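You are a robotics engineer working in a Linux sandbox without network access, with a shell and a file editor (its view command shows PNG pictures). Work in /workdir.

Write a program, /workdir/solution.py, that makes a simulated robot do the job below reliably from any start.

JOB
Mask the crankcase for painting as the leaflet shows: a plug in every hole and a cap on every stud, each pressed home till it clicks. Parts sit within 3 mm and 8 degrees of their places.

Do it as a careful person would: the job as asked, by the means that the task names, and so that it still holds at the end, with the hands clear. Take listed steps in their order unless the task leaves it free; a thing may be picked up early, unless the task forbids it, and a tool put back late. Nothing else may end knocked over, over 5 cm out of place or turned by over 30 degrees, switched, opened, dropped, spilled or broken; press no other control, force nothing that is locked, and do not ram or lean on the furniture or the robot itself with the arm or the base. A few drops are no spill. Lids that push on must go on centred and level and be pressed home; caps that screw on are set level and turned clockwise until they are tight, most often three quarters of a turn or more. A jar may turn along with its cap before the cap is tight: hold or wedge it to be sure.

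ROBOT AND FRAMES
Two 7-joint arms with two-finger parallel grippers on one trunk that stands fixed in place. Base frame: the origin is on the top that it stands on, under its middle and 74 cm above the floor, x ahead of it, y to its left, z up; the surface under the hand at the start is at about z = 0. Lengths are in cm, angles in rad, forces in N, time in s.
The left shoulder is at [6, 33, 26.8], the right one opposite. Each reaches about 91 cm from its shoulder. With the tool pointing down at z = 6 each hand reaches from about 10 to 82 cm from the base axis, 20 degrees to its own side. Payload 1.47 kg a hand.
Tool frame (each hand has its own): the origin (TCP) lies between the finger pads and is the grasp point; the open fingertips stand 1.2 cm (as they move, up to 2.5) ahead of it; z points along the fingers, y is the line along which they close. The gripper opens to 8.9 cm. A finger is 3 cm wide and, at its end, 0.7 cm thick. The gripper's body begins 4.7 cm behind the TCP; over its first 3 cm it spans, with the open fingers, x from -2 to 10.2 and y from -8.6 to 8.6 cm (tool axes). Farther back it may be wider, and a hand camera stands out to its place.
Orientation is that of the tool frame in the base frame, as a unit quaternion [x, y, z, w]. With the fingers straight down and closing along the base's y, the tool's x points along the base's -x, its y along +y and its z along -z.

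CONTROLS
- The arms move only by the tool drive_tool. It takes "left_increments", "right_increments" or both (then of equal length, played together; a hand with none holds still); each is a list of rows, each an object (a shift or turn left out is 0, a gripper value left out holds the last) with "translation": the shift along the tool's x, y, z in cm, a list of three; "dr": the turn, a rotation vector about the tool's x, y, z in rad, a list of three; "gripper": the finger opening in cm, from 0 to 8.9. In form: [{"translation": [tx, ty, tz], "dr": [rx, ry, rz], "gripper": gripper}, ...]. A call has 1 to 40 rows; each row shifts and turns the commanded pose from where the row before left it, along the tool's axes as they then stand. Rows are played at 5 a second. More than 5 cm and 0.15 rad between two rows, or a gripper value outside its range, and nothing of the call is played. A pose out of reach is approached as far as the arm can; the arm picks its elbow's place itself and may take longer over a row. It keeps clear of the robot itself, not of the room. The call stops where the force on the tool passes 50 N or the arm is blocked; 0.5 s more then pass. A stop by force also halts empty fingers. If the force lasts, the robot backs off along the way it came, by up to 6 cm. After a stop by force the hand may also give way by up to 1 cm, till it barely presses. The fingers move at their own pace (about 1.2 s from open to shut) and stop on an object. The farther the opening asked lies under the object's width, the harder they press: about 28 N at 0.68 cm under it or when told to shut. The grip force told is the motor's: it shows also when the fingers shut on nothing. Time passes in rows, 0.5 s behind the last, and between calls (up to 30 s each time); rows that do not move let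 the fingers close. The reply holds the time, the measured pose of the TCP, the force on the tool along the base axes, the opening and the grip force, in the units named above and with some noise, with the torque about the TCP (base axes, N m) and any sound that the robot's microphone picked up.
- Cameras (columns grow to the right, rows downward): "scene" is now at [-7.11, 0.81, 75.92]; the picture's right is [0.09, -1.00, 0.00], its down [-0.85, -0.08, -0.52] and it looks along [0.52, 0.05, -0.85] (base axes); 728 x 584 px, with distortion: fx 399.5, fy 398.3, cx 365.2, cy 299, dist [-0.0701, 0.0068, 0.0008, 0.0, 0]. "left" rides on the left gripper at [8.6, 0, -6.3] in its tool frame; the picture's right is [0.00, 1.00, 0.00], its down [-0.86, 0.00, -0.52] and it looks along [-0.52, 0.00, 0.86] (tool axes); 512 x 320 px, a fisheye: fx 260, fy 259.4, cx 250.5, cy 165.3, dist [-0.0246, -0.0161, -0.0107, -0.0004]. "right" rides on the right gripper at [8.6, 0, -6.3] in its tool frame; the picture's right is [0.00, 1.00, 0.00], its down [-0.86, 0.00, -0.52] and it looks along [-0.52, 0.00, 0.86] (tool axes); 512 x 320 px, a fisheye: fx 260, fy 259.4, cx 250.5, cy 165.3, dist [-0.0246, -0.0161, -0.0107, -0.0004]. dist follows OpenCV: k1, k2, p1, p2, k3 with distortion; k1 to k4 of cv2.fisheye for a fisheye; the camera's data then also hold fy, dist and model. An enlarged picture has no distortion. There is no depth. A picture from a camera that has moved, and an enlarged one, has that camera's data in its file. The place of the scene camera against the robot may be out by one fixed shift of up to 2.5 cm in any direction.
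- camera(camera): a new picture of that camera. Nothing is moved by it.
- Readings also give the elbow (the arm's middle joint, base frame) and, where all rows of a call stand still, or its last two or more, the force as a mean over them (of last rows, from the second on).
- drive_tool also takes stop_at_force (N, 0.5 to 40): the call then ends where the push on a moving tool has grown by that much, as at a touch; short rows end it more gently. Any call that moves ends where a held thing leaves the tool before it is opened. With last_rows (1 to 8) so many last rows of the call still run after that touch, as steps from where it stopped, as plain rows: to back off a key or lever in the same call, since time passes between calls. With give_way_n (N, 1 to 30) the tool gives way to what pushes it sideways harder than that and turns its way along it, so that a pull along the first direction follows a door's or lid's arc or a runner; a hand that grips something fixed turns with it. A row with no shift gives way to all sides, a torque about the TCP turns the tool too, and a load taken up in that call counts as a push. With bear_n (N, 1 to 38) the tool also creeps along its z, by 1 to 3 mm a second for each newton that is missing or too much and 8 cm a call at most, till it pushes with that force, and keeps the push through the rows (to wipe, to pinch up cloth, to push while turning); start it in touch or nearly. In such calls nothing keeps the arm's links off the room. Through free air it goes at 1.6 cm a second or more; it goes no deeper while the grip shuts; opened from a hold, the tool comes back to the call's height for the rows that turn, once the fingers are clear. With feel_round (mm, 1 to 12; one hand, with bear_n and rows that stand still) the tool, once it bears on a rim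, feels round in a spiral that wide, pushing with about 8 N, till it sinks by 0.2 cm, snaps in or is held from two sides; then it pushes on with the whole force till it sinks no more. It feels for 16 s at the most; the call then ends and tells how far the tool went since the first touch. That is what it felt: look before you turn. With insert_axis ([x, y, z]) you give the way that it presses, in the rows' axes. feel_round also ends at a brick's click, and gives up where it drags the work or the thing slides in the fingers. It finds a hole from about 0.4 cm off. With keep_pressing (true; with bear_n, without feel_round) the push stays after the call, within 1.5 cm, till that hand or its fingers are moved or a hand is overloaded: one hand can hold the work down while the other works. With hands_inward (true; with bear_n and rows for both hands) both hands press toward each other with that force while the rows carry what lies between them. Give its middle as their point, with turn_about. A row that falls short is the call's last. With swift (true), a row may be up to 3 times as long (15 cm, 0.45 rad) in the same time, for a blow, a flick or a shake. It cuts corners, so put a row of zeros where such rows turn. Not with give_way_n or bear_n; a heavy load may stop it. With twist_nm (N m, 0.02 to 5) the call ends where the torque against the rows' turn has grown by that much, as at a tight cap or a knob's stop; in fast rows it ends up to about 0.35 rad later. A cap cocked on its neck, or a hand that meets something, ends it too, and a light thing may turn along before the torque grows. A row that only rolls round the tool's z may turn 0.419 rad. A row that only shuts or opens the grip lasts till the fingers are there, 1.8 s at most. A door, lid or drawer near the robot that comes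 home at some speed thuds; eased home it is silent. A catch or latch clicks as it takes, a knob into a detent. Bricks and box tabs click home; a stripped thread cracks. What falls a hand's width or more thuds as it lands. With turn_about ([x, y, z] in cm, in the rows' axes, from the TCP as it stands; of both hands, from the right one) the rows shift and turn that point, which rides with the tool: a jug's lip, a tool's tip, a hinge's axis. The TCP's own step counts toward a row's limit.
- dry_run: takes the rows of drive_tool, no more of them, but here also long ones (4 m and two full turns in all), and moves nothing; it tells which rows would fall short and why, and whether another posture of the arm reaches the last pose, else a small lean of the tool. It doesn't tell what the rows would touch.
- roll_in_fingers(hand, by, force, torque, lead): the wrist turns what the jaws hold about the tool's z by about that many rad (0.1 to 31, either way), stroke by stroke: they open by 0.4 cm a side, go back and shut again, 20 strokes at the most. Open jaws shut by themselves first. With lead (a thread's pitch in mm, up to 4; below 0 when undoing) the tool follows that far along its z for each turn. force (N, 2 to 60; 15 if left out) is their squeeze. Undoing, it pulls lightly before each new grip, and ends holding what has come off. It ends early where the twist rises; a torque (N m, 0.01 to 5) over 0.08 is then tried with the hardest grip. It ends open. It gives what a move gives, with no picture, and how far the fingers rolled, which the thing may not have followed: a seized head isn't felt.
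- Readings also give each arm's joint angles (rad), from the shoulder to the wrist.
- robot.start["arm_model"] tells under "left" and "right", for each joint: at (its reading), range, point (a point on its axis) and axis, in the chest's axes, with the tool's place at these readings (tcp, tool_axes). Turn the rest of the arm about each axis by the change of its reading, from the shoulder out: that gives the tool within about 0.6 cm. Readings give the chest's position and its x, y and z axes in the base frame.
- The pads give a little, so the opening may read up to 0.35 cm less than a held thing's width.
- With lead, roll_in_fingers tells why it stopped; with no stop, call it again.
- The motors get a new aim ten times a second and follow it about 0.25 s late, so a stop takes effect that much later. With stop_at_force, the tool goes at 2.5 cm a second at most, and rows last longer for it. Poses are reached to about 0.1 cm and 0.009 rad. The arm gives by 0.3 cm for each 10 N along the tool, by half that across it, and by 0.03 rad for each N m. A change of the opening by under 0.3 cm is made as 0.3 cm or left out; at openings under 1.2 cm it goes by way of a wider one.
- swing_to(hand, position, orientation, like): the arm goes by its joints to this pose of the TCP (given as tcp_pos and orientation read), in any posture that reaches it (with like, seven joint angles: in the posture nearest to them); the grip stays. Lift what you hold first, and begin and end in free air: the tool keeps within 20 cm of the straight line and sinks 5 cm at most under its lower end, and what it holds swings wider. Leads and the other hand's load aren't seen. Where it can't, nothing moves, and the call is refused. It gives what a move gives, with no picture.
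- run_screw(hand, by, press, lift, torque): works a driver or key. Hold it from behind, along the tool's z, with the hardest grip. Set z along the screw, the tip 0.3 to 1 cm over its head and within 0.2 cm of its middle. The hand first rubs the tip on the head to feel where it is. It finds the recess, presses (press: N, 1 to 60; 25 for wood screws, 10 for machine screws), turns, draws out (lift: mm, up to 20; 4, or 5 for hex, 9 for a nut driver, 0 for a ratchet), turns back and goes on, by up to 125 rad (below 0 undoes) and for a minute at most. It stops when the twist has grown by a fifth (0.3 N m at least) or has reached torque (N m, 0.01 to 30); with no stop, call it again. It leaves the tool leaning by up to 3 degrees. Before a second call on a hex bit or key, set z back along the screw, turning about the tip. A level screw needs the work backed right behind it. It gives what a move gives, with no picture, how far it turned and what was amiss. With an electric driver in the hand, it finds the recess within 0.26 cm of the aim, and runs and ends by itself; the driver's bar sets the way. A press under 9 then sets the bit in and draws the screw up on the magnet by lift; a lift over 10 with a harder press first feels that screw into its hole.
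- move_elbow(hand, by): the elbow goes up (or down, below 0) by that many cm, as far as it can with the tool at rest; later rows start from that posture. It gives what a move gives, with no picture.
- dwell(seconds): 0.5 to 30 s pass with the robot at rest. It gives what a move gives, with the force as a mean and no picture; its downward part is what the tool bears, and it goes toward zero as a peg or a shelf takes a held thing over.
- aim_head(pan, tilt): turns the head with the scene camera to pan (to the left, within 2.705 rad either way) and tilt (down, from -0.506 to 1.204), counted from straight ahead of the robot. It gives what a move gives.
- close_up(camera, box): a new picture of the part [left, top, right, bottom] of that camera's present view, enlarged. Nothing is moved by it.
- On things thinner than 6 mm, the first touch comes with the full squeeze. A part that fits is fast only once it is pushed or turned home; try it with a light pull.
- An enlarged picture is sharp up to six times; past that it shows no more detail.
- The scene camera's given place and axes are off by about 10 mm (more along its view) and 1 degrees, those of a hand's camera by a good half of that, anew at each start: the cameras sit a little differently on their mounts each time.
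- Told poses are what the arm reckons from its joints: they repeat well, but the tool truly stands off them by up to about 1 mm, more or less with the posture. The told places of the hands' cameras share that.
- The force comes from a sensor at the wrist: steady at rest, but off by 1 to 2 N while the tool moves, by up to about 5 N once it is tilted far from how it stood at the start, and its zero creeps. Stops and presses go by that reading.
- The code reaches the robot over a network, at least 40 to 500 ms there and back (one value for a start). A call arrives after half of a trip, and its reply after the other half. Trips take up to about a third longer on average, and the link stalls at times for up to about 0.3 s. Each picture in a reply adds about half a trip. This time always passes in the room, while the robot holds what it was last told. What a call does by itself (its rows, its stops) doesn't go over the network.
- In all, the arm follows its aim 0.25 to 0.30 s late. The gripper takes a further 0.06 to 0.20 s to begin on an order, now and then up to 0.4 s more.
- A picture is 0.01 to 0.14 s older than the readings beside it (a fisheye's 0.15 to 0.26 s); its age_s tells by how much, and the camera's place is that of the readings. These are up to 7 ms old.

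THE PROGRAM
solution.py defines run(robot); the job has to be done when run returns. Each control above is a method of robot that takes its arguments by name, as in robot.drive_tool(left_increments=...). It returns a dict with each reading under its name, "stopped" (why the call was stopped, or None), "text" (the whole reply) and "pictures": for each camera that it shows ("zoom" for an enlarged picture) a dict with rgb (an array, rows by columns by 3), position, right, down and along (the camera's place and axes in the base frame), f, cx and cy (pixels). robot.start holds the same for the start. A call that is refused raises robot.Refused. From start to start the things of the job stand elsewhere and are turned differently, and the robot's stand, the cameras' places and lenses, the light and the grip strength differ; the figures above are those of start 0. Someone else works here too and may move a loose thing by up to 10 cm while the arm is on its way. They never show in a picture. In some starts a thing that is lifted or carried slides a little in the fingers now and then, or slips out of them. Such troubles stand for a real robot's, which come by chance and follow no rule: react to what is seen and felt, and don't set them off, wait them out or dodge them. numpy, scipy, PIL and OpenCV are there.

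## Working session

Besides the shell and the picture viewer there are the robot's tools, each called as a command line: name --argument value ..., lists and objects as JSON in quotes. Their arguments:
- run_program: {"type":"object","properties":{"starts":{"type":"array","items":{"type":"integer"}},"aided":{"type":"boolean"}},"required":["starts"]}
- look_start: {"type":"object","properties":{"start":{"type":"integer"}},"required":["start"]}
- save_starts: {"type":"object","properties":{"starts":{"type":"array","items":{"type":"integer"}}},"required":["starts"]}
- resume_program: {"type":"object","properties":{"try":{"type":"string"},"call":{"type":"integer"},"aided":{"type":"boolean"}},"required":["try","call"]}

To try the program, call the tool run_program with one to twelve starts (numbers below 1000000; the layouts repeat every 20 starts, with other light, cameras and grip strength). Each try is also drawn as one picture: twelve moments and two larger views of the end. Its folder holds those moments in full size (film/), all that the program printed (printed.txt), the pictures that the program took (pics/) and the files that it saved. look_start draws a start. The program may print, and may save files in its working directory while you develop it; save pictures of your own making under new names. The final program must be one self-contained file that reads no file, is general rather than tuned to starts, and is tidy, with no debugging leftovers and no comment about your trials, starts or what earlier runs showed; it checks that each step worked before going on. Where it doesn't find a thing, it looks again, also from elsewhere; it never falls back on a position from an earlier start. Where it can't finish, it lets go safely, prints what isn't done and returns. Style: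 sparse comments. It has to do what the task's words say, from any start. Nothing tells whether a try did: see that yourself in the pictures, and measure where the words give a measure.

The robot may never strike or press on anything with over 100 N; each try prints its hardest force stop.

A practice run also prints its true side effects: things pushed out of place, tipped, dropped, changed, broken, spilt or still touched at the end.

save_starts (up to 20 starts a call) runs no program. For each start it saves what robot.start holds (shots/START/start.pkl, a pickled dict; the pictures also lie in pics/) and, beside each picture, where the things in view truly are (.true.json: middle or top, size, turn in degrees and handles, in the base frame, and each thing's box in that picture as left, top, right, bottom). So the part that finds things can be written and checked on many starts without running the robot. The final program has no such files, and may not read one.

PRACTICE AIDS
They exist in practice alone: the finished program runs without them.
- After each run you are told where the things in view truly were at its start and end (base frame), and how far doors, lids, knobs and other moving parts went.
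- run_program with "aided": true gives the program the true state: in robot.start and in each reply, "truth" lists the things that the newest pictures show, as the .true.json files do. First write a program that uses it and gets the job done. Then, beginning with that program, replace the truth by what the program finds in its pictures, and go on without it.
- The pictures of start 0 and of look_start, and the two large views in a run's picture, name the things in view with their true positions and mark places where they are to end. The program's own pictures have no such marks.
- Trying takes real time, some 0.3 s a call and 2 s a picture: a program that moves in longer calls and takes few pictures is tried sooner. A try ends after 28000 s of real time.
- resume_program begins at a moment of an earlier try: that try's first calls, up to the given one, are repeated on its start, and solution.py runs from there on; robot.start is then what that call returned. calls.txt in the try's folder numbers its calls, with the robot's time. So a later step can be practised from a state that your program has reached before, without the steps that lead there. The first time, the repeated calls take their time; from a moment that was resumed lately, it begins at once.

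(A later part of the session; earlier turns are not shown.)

```bash
cd /workdir/src; cat h_cell.py
```

```text
TABLE = box(np.eye(4), (-50, -200, -20), (200, 200, 0))
COLUMN = [box(np.eye(4), (-12, -5, 0), (9, 5, 30)), box(np.eye(4), (-14, -6, 0), (4, 6, 85))]
PARKED = (-0.15, -1, 0, 2, 0, 2)


def walls(far, right=-47, left=47):
    """The bounds that the arms keep within."""
    return [box(np.eye(4), low, high) for low, high in (((far, -200, 0), (300, 200, 200)),
            ((-100, -300, 0), (200, min(right, -47), 200)), ((-100, max(left, 47), 0), (200, 300, 200)))]


def count_near(points, point, reach):
    return sum(np.linalg.norm(point - p, axis=-1) < reach for p in points)


class Cell:
    """The robot with what it knows of its surroundings."""

    def __init__(self, robot):
        self.robot, self.state = robot, robot.start
        self.snaps = 0
        self.rng = np.random.default_rng(2)
        self.floors, self.bounds = [TABLE], walls(62) + [box(np.eye(4), (20, -200, 0), (200, 200, 20))]
        self.loose, self.seated, self.blanks = [], [], []
        self.lens, self.mount = robot.start['pictures']['scene'], np.eye(4)
        self.right, self.left = self.hands = Hand(self, 'right'), Hand(self, 'left')
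        self.open_seats = {kind: list(kind.seats) for kind in KINDS}
        self.case = self.board = self.half = self.rack = self.leaflet = self.last_view = self.stages = None

    def note(self, reply):
        """Keeps the readings, and the count of parts that were heard to click home and not to pop loose."""
        self.state = reply
        sounds = ' '.join(line for line in reply['text'].split('\n') if line.startswith('heard'))
        self.snaps += sounds.count('snap') + sounds.count('click') - sounds.count('pop')

    def other(self, hand):
        return self.left if hand is self.right else self.right

    def things(self, but=None):
        return [solid for part in self.loose + self.seated if part is not but for solid in part.solids()]

    def solids(self, but=None):
        return self.floors + self.bounds + COLUMN + self.things(but)

    def park(self, hand):
        if np.abs(hand.q[:6] - PARKED).max() > 0.3:
            hand.travel(np.r_[PARKED, np.clip(hand.q[6], -2.6, 2.6)])

    def overview(self, point, size):
        camera = frame(self.lens['position'], self.lens['along'], self.lens['right'])
        return close_up(self.robot, 'scene', self.lens, camera, self.mount, point, size)

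    def overviews(self):
        for hand in self.hands:
            self.park(hand)
        return [self.overview(self.case[:3, 3] + (3, y, 0), 50) for y in (-38, -5, 28)]

    def set_up(self):
        for hand in self.hands:
            hand.grip(5)
            self.park(hand)
        self.case = self.find_case()
        x, y = self.case[:2, 3]
        self.bounds = walls(x + 31, y - 60, y + 50) + [box(np.eye(4), (x + 17, -200, 0), (200, 200, 32)),
                                                       box(np.eye(4), (x - 22, -200, 0), (200, 200, 8))]
        self.calibrate_hand(self.right)
        self.case = self.right.case
        self.calibrate_scene()
        views = self.overviews()
        self.board, self.half = find_board(views, self.case)
        self.rack, self.last_view = find_rack(views, self.case, self.board, self.half), views[1]
        self.move_case(np.eye(4))
        stand, self.leaflet = find_leaflet(views, self.board, self.half)
        x, y = self.board[:2, 3]
        self.bounds = walls(x + self.half[0] + 18, y - self.half[1] - 22, y + self.half[1] + 22) + [stand]
        self.loose = self.patches(views)
        self.calibrate_hand(self.left)
        if self.rack:
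            self.measure_rack(self.rack[0].T)

    def measure_rack(self, T):
        """Looks straight down at the rack, which the scene camera places only roughly."""
        point, hand = T[:3, 3] + Z * RACK_TOP, self.left if T[1, 3] > 8 else self.right
        with suppress(Trouble):
            hand.reach([hand.sighting(point, 22, yaw, lean=0.3) for yaw in np.arange(8) * np.pi / 4])
            self.rack = fit_rack([hand.look(point, 19)], T) or self.rack
        self.move_case(np.eye(4))

    def move_case(self, change):
        self.case, self.stages = change @ self.case, None
        self.floors = [TABLE, box(self.board, (*-self.half, 0), (*self.half, BOARD_TOP)), *case_solids(self.case), *self.rack]
        for part in self.seated:
            part.T = change @ part.T
        for hand in self.hands:
            if hand.case is not None:
                hand.case = change @ hand.case

    def find_case(self):
        for pan, tilt in ((None, None), (0, 1), (0.4, 0.9), (-0.4, 0.9), (0, 0.7)):
            if pan is not None:
                self.note(self.robot.aim_head(pan=pan, tilt=tilt))
                self.lens = self.robot.camera(camera='scene')['pictures']['scene']
            middle = np.array([36, 40 * (pan or 0), 0])
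            T, score = find_holes([self.overview(middle, 100)], HOLES, BOSS_TOP, middle[:2], (25, 45), 0.2,
                                  np.arange(-45, 45) * 0.07)
            if score > 0.22:
                return T
        raise Trouble('the crankcase is not to be seen')

    def calibrate_hand(self, hand):
        """Looks at the crankcase from all sides, to learn its place and how the hand's camera sits."""
        self.park(self.other(hand))
        sides = (3.1, 0), (3.1, 0.4), (1.6, 0), (0, -0.3), (-1.6, 0), (-1.6, 0.4), (-2.4, -0.4)
        for turn in (0, 0.5, -0.5):
            views = []
            for n, (yaw, lean) in enumerate(sides):
                point = apply(self.case, np.array([0, -12 * (n % 2), BOSS_TOP]))
                try:
                    hand.reach([hand.sighting(point, distance, yaw + turn + extra, lean=lean)
                                for distance in (17, 21) for extra in (0, 0.4, -0.4)], [0, 0.3, 0.3, 0.5, 0.8, 0.8])
                except Trouble:
                    continue
                views.append(hand.look(point, 20))
            if len(views) >= 5:
                hand.case, hand.mount, error = calibrate(views, self.case)
                if error < 0.05:
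                    return self.park(hand)
        raise Trouble('the crankcase could not be measured')

    def calibrate_scene(self):
        view = self.overview(apply(self.case, np.array([0, -6, 4])), 26)
        T, _, height = max(((*find_holes([view], HOLES, z, self.case[:2, 3], (6, 6), 0.15, [rotvec(self.case)[2]]), z)
                            for z in BOSS_TOP + np.arange(-5, 5.1, 0.5)), key=lambda hit: hit[1])
        mount = inverse(view.told) @ pose(self.case[:3, 3] - T[:3, 3] - Z * (height - BOSS_TOP)) @ view.told
        self.mount = fit_case([view], self.case, mount, np.zeros(6), [1] * 3 + [0.017] * 3)[1]

    def patches(self, views):
        """The loose parts, roughly, from the patches of their colours."""
        found = []
        for view in views:
            free = np.ones(view.grey.shape, np.uint8)
            for points in [self.leaflet] + [apply(p.T, p.kind.surface) for p in self.seated]:
                if (apply(inverse(view.T), points)[:, 2] > 1).all():
                    hull = cv2.convexHull(view.project(points).round().astype(np.int32))
                    cv2.fillConvexPoly(free, hull, 0)
                    cv2.polylines(free, [hull], True, 0, int(0.7 * view.scale(points[0])) + 1)
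            for kind in KINDS:
                mask = cv2.morphologyEx(view.coloured(kind.colour) * free, cv2.MORPH_OPEN, np.ones((3, 3)))
                _, _, stats, middles = cv2.connectedComponentsWithStats(mask)
                for area, middle in zip(stats[1:, 4], middles[1:]):
                    point = self.ground(view, middle)
                    share = area / view.scale(point) ** 2 / (kind.radius * kind.length)
                    if 0.3 < share < 7 and view.shows(middle) and -5 < point[0] < 80 and abs(point[1]) < 75:
                        found.append((share, Part(kind, pose(point - kind.middle))))
        parts = []
        for _, part in sorted(found, key=lambda item: -item[0]):
            if (all(p.kind is not part.kind or np.linalg.norm(p.middle - part.middle) > 1.5 for p in parts)
                    and count_near(self.blanks, part.middle, 1) < 3):
                parts.append(part)
        return parts

    def ground(self, view, pixel):
        """Where the ray through the pixel comes as near to a floor as a part's middle is."""
        ray = view.T[:3, :3] @ np.r_[(pixel - view.centre) / view.f, 1]
        points = view.T[:3, 3] + ray * ((np.arange(7, 0.5, -0.1) - view.T[2, 3]) / min(ray[2], -0.01))[:, None]
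        return points[np.argmax(clearance(self.floors, points[:, None] - 0.9 * Z, np.zeros(1)) < 0.05)]

    def survey(self):
        """Looks whether the crankcase has moved, whether the seated parts are there, and where the loose ones are."""
        views = self.overviews()
        case = follow_case(self.last_view, views[1], self.case)
        self.last_view = views[1]
        if np.abs(apply(case, HOLES[:, :3]) - apply(self.case, HOLES[:, :3])).max() > 0.07:
            self.move_case(case @ inverse(self.case))
        for part in [p for p in self.seated if not shows_colour(views[1], p)]:
            self.seated.remove(part)
            self.open_seats[part.kind].append(apply(inverse(self.right.case), part.T[:3, 3])[:2])
        self.loose = self.patches(views)

    def search(self, kind):
        """Looks for a part of this kind farther off, and with the hands."""
        def adopt(views):
            new = [p for p in self.patches(views) if p.kind is kind
                   and all(np.linalg.norm(p.middle - q.middle) > 2 for q in self.loose if q.kind is kind)]
            self.loose += new
            return new

        if adopt([self.overview(np.array([x, y, 0]), 55) for x in (10, 55) for y in (-55, -18, 18, 55)]):
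            return
        for y, x in grid((-1, 0.35, -0.35, 1), (0.9, 0, -0.9)) * self.half[::-1]:
            point = apply(self.board, np.array([x, y, 2]))
            hand = self.left if point[1] > 8 else self.right
            self.park(self.other(hand))
            try:
                hand.reach([hand.sighting(point, 27, yaw, ahead) for yaw in np.arange(8) * np.pi / 4 for ahead in (0.3, 0.5)],
                           self.rng.uniform(0, 1, 16))
            except Trouble:
                continue
            if adopt([hand.look(point, 34)]):
                return
        raise Trouble(f'no {kind.name} is to be seen')

    def gap(self, part):
        """How far the part's lowest edge is above the nearest floor that it could rest on."""
        x, y, _ = part.middle
        levels = np.array([s.z1 for s in self.floors if s.distance(np.array([x, y, s.z1])) < part.kind.radius + 1])
        gaps = apply(part.T, part.kind.surface)[:, 2].min() - levels
        return gaps[np.abs(gaps).argmin()]

    def rested(self, part, views):
        """The part fitted again without its hidden edges, and as standing or lying on a floor if it does."""
        kind = part.kind
        part = min(part, fit_part(kind, part.T, views, screens=self.floors), key=lambda p: p.error)
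        tilt = min((0, kind.lying, np.pi), key=lambda t: abs(t - part.tilt))
        towards = unit(part.T[:3, 2] * (1, 1, 0) + 1e-6 * X)
        T = kind.resting(part.middle, tilt, towards)
        T[:3, 3] += part.middle - apply(T, kind.middle)
        gap = self.gap(Part(kind, T))
        if abs(tilt - part.tilt) > 0.33 or abs(gap) > 0.35 or kind is SMALL and tilt == 0:
            return part
        rested = fit_part(kind, raised(T, -gap), views, (1, 1, 0, 0, 0, 1), self.floors)
        slack = 0.03 if abs(tilt - part.tilt) < 0.1 else 0.015
        return Part(kind, rested.T, min(rested.error, part.error)) if rested.error < part.error + slack else part

    def choose_view(self, hand, point, size, poses, costs):
        """Looks at the point from the best of these poses, and not past something that hides it."""
        eyes = (poses @ hand.seat)[:, :3, 3]
        sights = point + unit(eyes - point)[:, None] * np.arange(1.5, 9, 0.5)[:, None]
        hidden = 3 * np.maximum(1 - clearance(self.floors + self.bounds, sights, np.zeros(15)), 0)
        hand.reach(poses, costs(eyes) + hidden + self.rng.uniform(0, 0.3, len(poses)))
        return hand.look(point, size)

    def inspect(self, hand, kind, point):
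        """Looks at the point from two sides; gives the part of that kind which lies there."""
        self.park(self.other(hand))
        rays = (0.3, -0.42), (0.3, 0), (0.3, 0.42), (0.05, 0.2), (0.05, -0.2), (0.55, 0)
        poses = np.array([hand.sighting(point, 17, yaw, *ray) for yaw in np.arange(8) * np.pi / 4 for ray in rays])
        views = []

        def alike(eyes):
            return sum(5 * np.maximum(0.7 - angle_between(eyes - point, v.T[:3, 3] - point), 0) for v in views)

        for _ in range(2):
            views.append(self.choose_view(hand, point, 13, poses, alike))
        parts = parts_near(views, point, 5, self.seated, self.gap)
        if all(p.kind is not kind for p in parts):
            self.blanks.append(point)
        parts = [self.rested(p, views) for p in parts if p.error < 0.07]
        self.loose = parts + [p for p in self.loose if np.linalg.norm((p.middle - point)[:2]) > 2
                              and all(q.kind is not p.kind or np.linalg.norm(q.middle - p.middle) > 2 for q in parts)]
        parts = [p for p in parts if p.kind is kind and p.error < 0.045]
        if not parts:
            raise Trouble('it is not where it seemed to be')
        part = min(parts, key=lambda p: np.linalg.norm(p.middle - point))
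        if kind is CAP:
            part.T = self.find_mouth(hand, part, views)
        return part

    def find_mouth(self, hand, cap, views):
        """The cap's pose with its mouth the right way round, from a look at one of its ends."""
        view = max(views, key=lambda v: abs(end_on(cap, v.T[:3, 3])))
        if abs(end_on(cap, view.T[:3, 3])) < 0.6:
            yaws = np.arctan2(cap.T[1, 2], cap.T[0, 2]) + np.array([0, 0.4, -0.4, 3.14, 2.74, 3.54])
            poses = np.array([hand.sighting(cap.middle, 16, yaw, 0.55, lean=lean) for yaw in yaws for lean in (0, -0.25)])
            view = self.choose_view(hand, cap.middle, 6, poses, lambda eyes: -4 * np.abs(end_on(cap, eyes)))
        seen = fit_part(CAP, cap.T, [view], (1, 1, 0, 0, 0, 1))
        if seen.error > 0.045:
            raise Trouble('its end is not to be seen')
        return cap.T if right_way_round(seen, view) is seen else cap.reversed
```

```bash
cd /workdir/src; cat i_job.py
```

```text
class Job(Cell):
    def __init__(self, robot):
        super().__init__(robot)
        self.setbacks = []
        self.origin = None

    def mask(self):
        failures = 0
        while failures < 14:
            try:
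                self.put_back()
                self.survey()
                self.secure()
                kinds = [kind for kind in KINDS if self.open_seats[kind]]
                if not kinds:
                    return
                self.fill_one(kinds[0])
                failures = 0
            except (Trouble, ValueError, cv2.error) as trouble:
                print(f'Trying again: {trouble}')
                failures += 1

    def secure(self):
        """Presses the seated parts again, the latest first, while one of them has popped loose."""
        for part in self.seated[::-1]:
            for hand in self.hands:
                with suppress(Trouble):
                    if self.snaps >= len(self.seated) or self.press(hand, part):
                        break
        self.snaps = len(self.seated)

    def fill_one(self, kind):
        """Brings one part of this kind to a seat, by way of a free place on the board if need be."""
        if all(p.kind is not kind for p in self.loose):
            self.search(kind)
        point = min((p.middle for p in self.loose if p.kind is kind),
                    key=lambda middle: count_near(self.setbacks, middle, 2) + middle[1] / 200)
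        hand = self.left if point[1] > 14 else self.right
        if count_near(self.setbacks, point, 2) % 3 == 2:
            hand = self.other(hand)
        to_seat, to_rest = true_grasps(kind)
        for _ in range(5):
            self.setbacks.append(point)
            part = self.inspect(hand, kind, point)
            tries = count_near(self.setbacks, point, 2)
            skipped = self.rng.integers(3) if tries > 3 else 0
            seats = np.array([hand.case @ frame((*seat, kind.seat_height), -Z, X) for seat in self.open_seats[kind]])
            offsets = np.linalg.norm((seats[:, :3, 3] - part.T[:3, 3]) * (1, 1, 0.4), axis=1)
            if offsets.min() < 0.3 and part.tilt < 0.15 and tries % 2:
                return self.finish(hand, part, offsets.argmin(), seats[offsets.argmin()], False)
            plan = skipped < 1 and self.plan(hand, part, to_seat, seats, np.zeros(len(seats)))
            if plan:
                self.pick(hand, part, plan[0])
                self.insert(hand, plan[1])
                self.setbacks.pop()
                return
            plan = skipped < 2 and self.plan(hand, part, to_rest, *self.resting_places(hand, part, kind.rests))
            slide = not plan and skipped < 2 and self.slide_plan(hand, part)
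            if slide:
                point = self.slide(hand, part, *slide)
            else:
                plan = plan or self.rough_plan(hand, part)
                if not plan:
                    self.clear_round(hand, part)
                    raise Trouble(f'the {kind.name} is hemmed in')
                self.pick(hand, part, plan[0])
                point, hand = self.lay_down(hand, plan[1]), self.right
            self.setbacks.pop()
        raise Trouble(f'the {kind.name} does not lie as it should')

    def plan(self, hand, part, grasps, places, place_costs):
        """The best way to take the part and, in the same grasp, to have it at one of the places; or None."""
        solids = self.solids(part) + [cylinder(pose(h.points[0]), 7.5, -30, 8) for h in self.hands]
        T = frame(part.T[:3, 3], part.T[:3, 2], Z + 0.01 * X)
        costs = grasps.cost + grasps.later
        if count_near(self.setbacks, part.middle, 2) > 1:
            costs = costs + self.rng.uniform(0, 0.7, len(costs))
        puts, plans = {}, []
        for pick in options(hand, grasps.G, grasps.width, costs, T[None], np.zeros(1), solids):
            n, pick.least = [pick.grasp], max(pick.width - grasps.slack, 0.45)
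            if pick.grasp not in puts and len(puts) < (3 if plans else 8):
                puts[pick.grasp] = options(hand, grasps.G[n], grasps.width[n], -grasps.later[n], places, place_costs, solids, 0)
            plans += [(pick, put) for put in puts.get(pick.grasp, [])]
        return min(plans, key=lambda p: p[0].cost + p[1].cost + 0.15 * np.abs(p[0].q - p[1].q).sum(), default=None)

    def rough_plan(self, hand, part):
        return self.plan(hand, part, rough_grasps(part.kind), *self.resting_places(hand, part, [(part.tilt, 0)]))

    def slide_plan(self, hand, part):
        """For a part in the gap between the board and the leaflet, how to push it out with the shut fingertips; or None."""
        x, y, z = apply(inverse(self.board), part.middle)
        ends = apply(inverse(self.board), self.leaflet[1:3])[:, 1] + (-5, 5)
        if not (0 < x - self.half[0] < 4 and ends[0] + 3 < y < ends[1] - 3):
            return None
        rows = grid(ends - y, (-1, 1), (0, 0.3), (0.15, 0.22, 0.3), np.arange(0.4, 1.5, 0.1), z + np.array([0.1, 0.3, 0.4]))
        behind = np.hypot(part.kind.radius, part.kind.length / 2) + 0.7
        tools = np.array([self.board @ pose((self.half[0] + out, y - np.sign(way) * behind, height), -Y * askew)
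                          @ pose(turn=-X * np.sign(way) * lean) @ frame((0, -np.sign(way) * PAD, fingertip(0)), -Z, Y * side)
                          for way, side, lean, askew, out, height in rows])
        shifts = rows[:, :1] * self.board[:3, 1]
        solids = self.floors + self.bounds + [s for p in self.seated for s in p.solids()]
        gaps = hand_gap(solids, tools, 0)
        costs = 0.03 * np.abs(rows[:, 0]) + rows[:, 2] + 2 * rows[:, 5] - 5 * np.minimum(gaps, 0.3)
        for i in [i for i in np.argsort(costs) if gaps[i] > 0.06]:
            track = np.array([pose(shifts[i] * share) @ tools[i] for share in np.linspace(0, 1, 20)])
            if hand_gap(solids, track, 0).min() > 0.06:
                for q, _, _ in sorted(arm_room(hand, track[:1], 0.12), key=lambda way: way[2]):
                    along, valid = hand.solve(track, np.tile(q, (len(track), 1)))
                    if valid.all() and hand.room(along, BODY_BALLS, solids).min() > 0.5:
                        return q, tools[i], shifts[i]
        return None

    def slide(self, hand, part, q, tool, shift):
        """Pushes the part along in slow strokes, easing off where it jams; gives where it is."""
        hand.grip(0)
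        hand.travel(q)
        way, length, gone, jams = unit(shift), np.linalg.norm(shift), 0, 0
        blocked = hand.line(backed_off(tool, 2), stop_at_force=8) or hand.line(tool, slow=1, stop_at_force=5)
        while not blocked and gone < length - 0.1 and jams < 8:
            if hand.line(pose(way * min(gone + 2.7, length)) @ tool, slow=2.7, stop_at_force=5):
                jams += 1
                hand.line(pose(-0.8 * way) @ hand.aim)
            gone = (hand.aim - tool)[:3, 3] @ way
        hand.line(backed_off(hand.aim, 4))
        hand.grip(3)
        if gone < length - 0.1:
            raise Trouble(f'the {part.kind.name} does not slide out')
        self.loose.remove(part)
        return part.middle + shift - 1.3 * way

    def clear_round(self, hand, part):
        """Moves one of the part's close neighbours to a free place."""
        for other in self.loose[:]:
            near = other is not part and other.error is not None and np.linalg.norm(other.middle - part.middle) < 5
            plan = near and self.rough_plan(hand, other)
            if plan:
                self.pick(hand, other, plan[0])
                self.lay_down(hand, plan[1])
                return

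    def resting_places(self, hand, part, rests):
        """Poses on the free board from which the right hand can take the part well, and their costs."""
        if self.stages is None:
            spots = apply(self.board, grid(*(np.arange(5 - h, h - 4, 4.5) for h in self.half), [BOARD_TOP]))
            spots = spots[(clearance(self.floors[2:], spots[:, None], np.zeros(1), 6) > 4) & (spots[:, 1] < 12)]
            rows = grid(range(len(spots)), np.arange(12) * np.pi / 6)
            tools = np.array([frame(spots[int(n)] + 1.7 * Z, -Z, heading(a)) @ pose(turn=Y * 0.92) for n, a in rows])
            q, index = self.right.postures(tools)
            gaps = self.right.room(q, BODY_BALLS, self.floors + self.bounds + COLUMN)
            costs = np.full(len(rows), np.inf)
            np.minimum.at(costs, index[gaps > 1.2], (self.right.strain(q, 0) + 0.6 * (3 - gaps))[gaps > 1.2])
            self.stages = spots[rows[:, 0].astype(int)], rows[:, 1], tools, costs
        spots, angles, tools, costs = self.stages
        kind, solids, balls = part.kind, self.things(part) + self.floors[2:], hand_balls(2.6)
        gaps = clearance(solids, spots[:, None] + Z, np.zeros(1), 6) - kind.radius - 1.5
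        room = clearance(solids, apply(tools, balls[:, :3]), balls[:, 3]) + 0.5
        costs = (costs + 0.5 * np.maximum(3 - np.minimum(gaps, room), 0) + 4 * (room < 1.2)
                 + 0.015 * np.linalg.norm(spots - part.middle, axis=1) + 2 * count_near(self.setbacks, spots, 3)
                 + 0.2 * np.maximum(np.linalg.norm((spots - hand.points[0])[:, :2], axis=1) - 55, 0))
        best = [i for i in np.argsort(costs) if gaps[i] > 1 and np.isfinite(costs[i])][:24]
        if not best:
            raise Trouble('the board has no free place')
        return (np.array([kind.resting(spots[i], tilt, heading(angles[i])) for i in best for tilt, _ in rests]),
                np.array([costs[i] + extra for i in best for _, extra in rests]))

    def pick(self, hand, part, way):
        kind = part.kind
        hand.grip(way.opening)
        hand.travel(way.q)
        seen = fit_part(kind, part.T, [hand.look(part.middle, 4 + kind.radius)], (1, 1, 0, 0, 0, 1), self.floors)
        if seen.error > 0.09 or np.linalg.norm(seen.middle - part.middle) > (0.6 if seen.error < 0.05 else 0.3):
            raise Trouble(f'the {kind.name} has been moved')
        change = seen.T @ inverse(part.T) if 0.3 < part.tilt < np.pi - 0.3 else pose(seen.middle - part.middle)
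        tool = way.tool = change @ way.tool
        if not hand.line(backed_off(tool, 2), stop_at_force=8):
            hand.line(tool, slow=0.6, stop_at_force=5)
        if np.linalg.norm(hand.pose[:3, 3] - tool[:3, 3]) < 0.3:
            hand.grip(0)
        G = inverse(hand.pose) @ tool @ way.G
        G[1, 3] = way.G[1, 3]
        if (not way.least < hand.width < way.width + 0.2 or hand.line(backed_off(tool, 2), stop_at_force=9)
                or not way.least < hand.width < way.width + 0.2):
            self.release(hand, way.opening)
            raise Trouble(f'the fingers did not get the {kind.name}')
        hand.hold(Part(kind, G))
        self.loose.remove(part)
        self.origin = way
        self.carry(hand, hand.line, raised(hand.aim, 2.5))

    def carry(self, hand, move, goal):
        stopped = move(goal)
        if stopped or not self.origin.least < hand.width < self.origin.width + 0.25:
            raise Trouble(f'the {hand.held.kind.name} slipped in the fingers')

    def lay_down(self, hand, way):
        """Sets the held part down; gives where it is."""
        hand.travel(way.q)
        if hand.width < 0.4:
            raise Trouble(f'the {hand.held.kind.name} slipped out of the fingers')
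        if not hand.line(backed_off(way.tool, 1), stop_at_force=4):
            hand.line(raised(way.tool, -0.15), slow=1.2, stop_at_force=3)
        part = Part(hand.held.kind, hand.pose @ hand.held.T)
        self.release(hand, way.opening)
        self.loose.append(part)
        return part.middle

    @staticmethod
    def release(hand, opening):
        """Eases the push, lets go and draws back."""
        hand.hold(None)
        hand.line(hand.pose)
        hand.grip(max(opening, hand.width + 0.4))
        hand.line(backed_off(hand.aim, 2))
        hand.line(raised(hand.aim, 2.5))

    def insert(self, hand, way):
        kind = hand.held.kind
        self.carry(hand, hand.travel, way.q)
        home = way.tool @ way.G
        tool = home @ inverse(hand.held.T)
        entry = (STUD_TOP if kind is CAP else BOSS_TOP) - kind.seat_height + kind.length
        snaps, unloaded, level = self.snaps, hand.force, tool[2, 3]

        def entered():
            return self.snaps > snaps or hand.pose[2, 3] < level + entry - 0.4

        if not hand.line(raised(tool, entry + 0.4), stop_at_force=6):
            hand.line(raised(tool, -0.2), slow=entry + 0.6, stop_at_force=6)
        if not entered() and hand.width > 0.4:
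            self.push(hand, unloaded, 8, level + entry - 0.45)
        if not entered() and hand.width > 0.4:
            hand.line(raised(hand.pose, 0.05))
            hand.drive([{}] * 4, bear_n=10, feel_round=4, insert_axis=(-hand.pose[2, :3]).tolist())
        clicked = self.snaps > snaps or entered() and self.push(hand, unloaded, 26, level - 0.6)
        if not clicked and (not entered() or hand.width < 0.4 or (hand.force - unloaded)[2] < 4):
            hand.line(raised(tool, 4.5))
            raise Trouble(f'the {kind.name} does not find its seat')
        self.release(hand, way.opening)
        self.loose.append(Part(kind, home, 0))
        self.finish(hand, self.loose[-1], way.place, home, clicked)

    def finish(self, hand, part, place, home, clicked):
        """Counts the part, which stands in that seat, as seated; one that has not clicked is pressed first."""
        part.T, snaps = home, self.snaps + (not clicked)
        if not clicked and not self.press(hand, part):
            raise Trouble(f'the {part.kind.name} does not click home')
        self.snaps = snaps
        self.loose.remove(part)
        self.seated.append(part)
        self.open_seats[part.kind].pop(place)

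    def push(self, hand, unloaded, most, lowest):
        """Pushes down step by step, giving way sideways; tells whether the part clicked home."""
        snaps = self.snaps
        for _ in range(18):
            force = hand.force - unloaded
            if self.snaps > snaps or force[2] > most or hand.pose[2, 3] < lowest:
                break
            aside = np.clip(0.025 * force[:2], -0.15, 0.15)
            if hand.line(pose((*aside, -0.25)) @ hand.aim):
                break
        return self.snaps > snaps

    def press(self, hand, part):
        """Presses on the part's top with the shut fingertips; tells whether it is home."""
        self.park(self.other(hand))
        hand.grip(0)
        poses = [frame(part.T[:3, 3] + Z * (fingertip(0) + 4), -Z, heading(yaw)) for yaw in np.arange(12) * np.pi / 6]
        above = poses[hand.reach(poses)]
        hand.line(above)
        snaps, unloaded, level = self.snaps, hand.force, above[2, 3] - 4
        hand.line(raised(above, -4.3), slow=1.5, stop_at_force=5)
        home = self.snaps > snaps or self.push(hand, unloaded, 28, level - 0.5)
        home = home or (hand.force - unloaded)[2] > 27 and abs(hand.pose[2, 3] - level) < 0.25
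        hand.line(above)
        return home

    def put_back(self):
        """Returns a part that is still held to where it was taken, or failing that sets it down where it is."""
        for hand in self.hands:
            try:
                if hand.held and hand.width > 0.4:
                    self.lay_down(hand, self.origin)
            except Trouble:
                if hand.held and hand.width > 0.4:
                    hand.line(raised(hand.pose, -hand.pose[2, 3]), stop_at_force=3)
                    self.release(hand, self.origin.opening)
            hand.hold(None)
            if hand.width < 1.8:
                hand.grip(3)


def run(robot):
    job = Job(robot)
    try:
        job.set_up()
        job.mask()
    except Trouble as trouble:
        print(f'Stopped: {trouble}')
    try:
        job.put_back()
        for hand in job.hands:
            job.park(hand)
    except Trouble as trouble:
        print(f'The arms are not parked: {trouble}')
    missing = [f'{len(seats)} x {kind.name}' for kind, seats in job.open_seats.items() if seats]
    print('Not fitted: ' + ', '.join(missing) if missing else 'Every plug and cap is home.')
```

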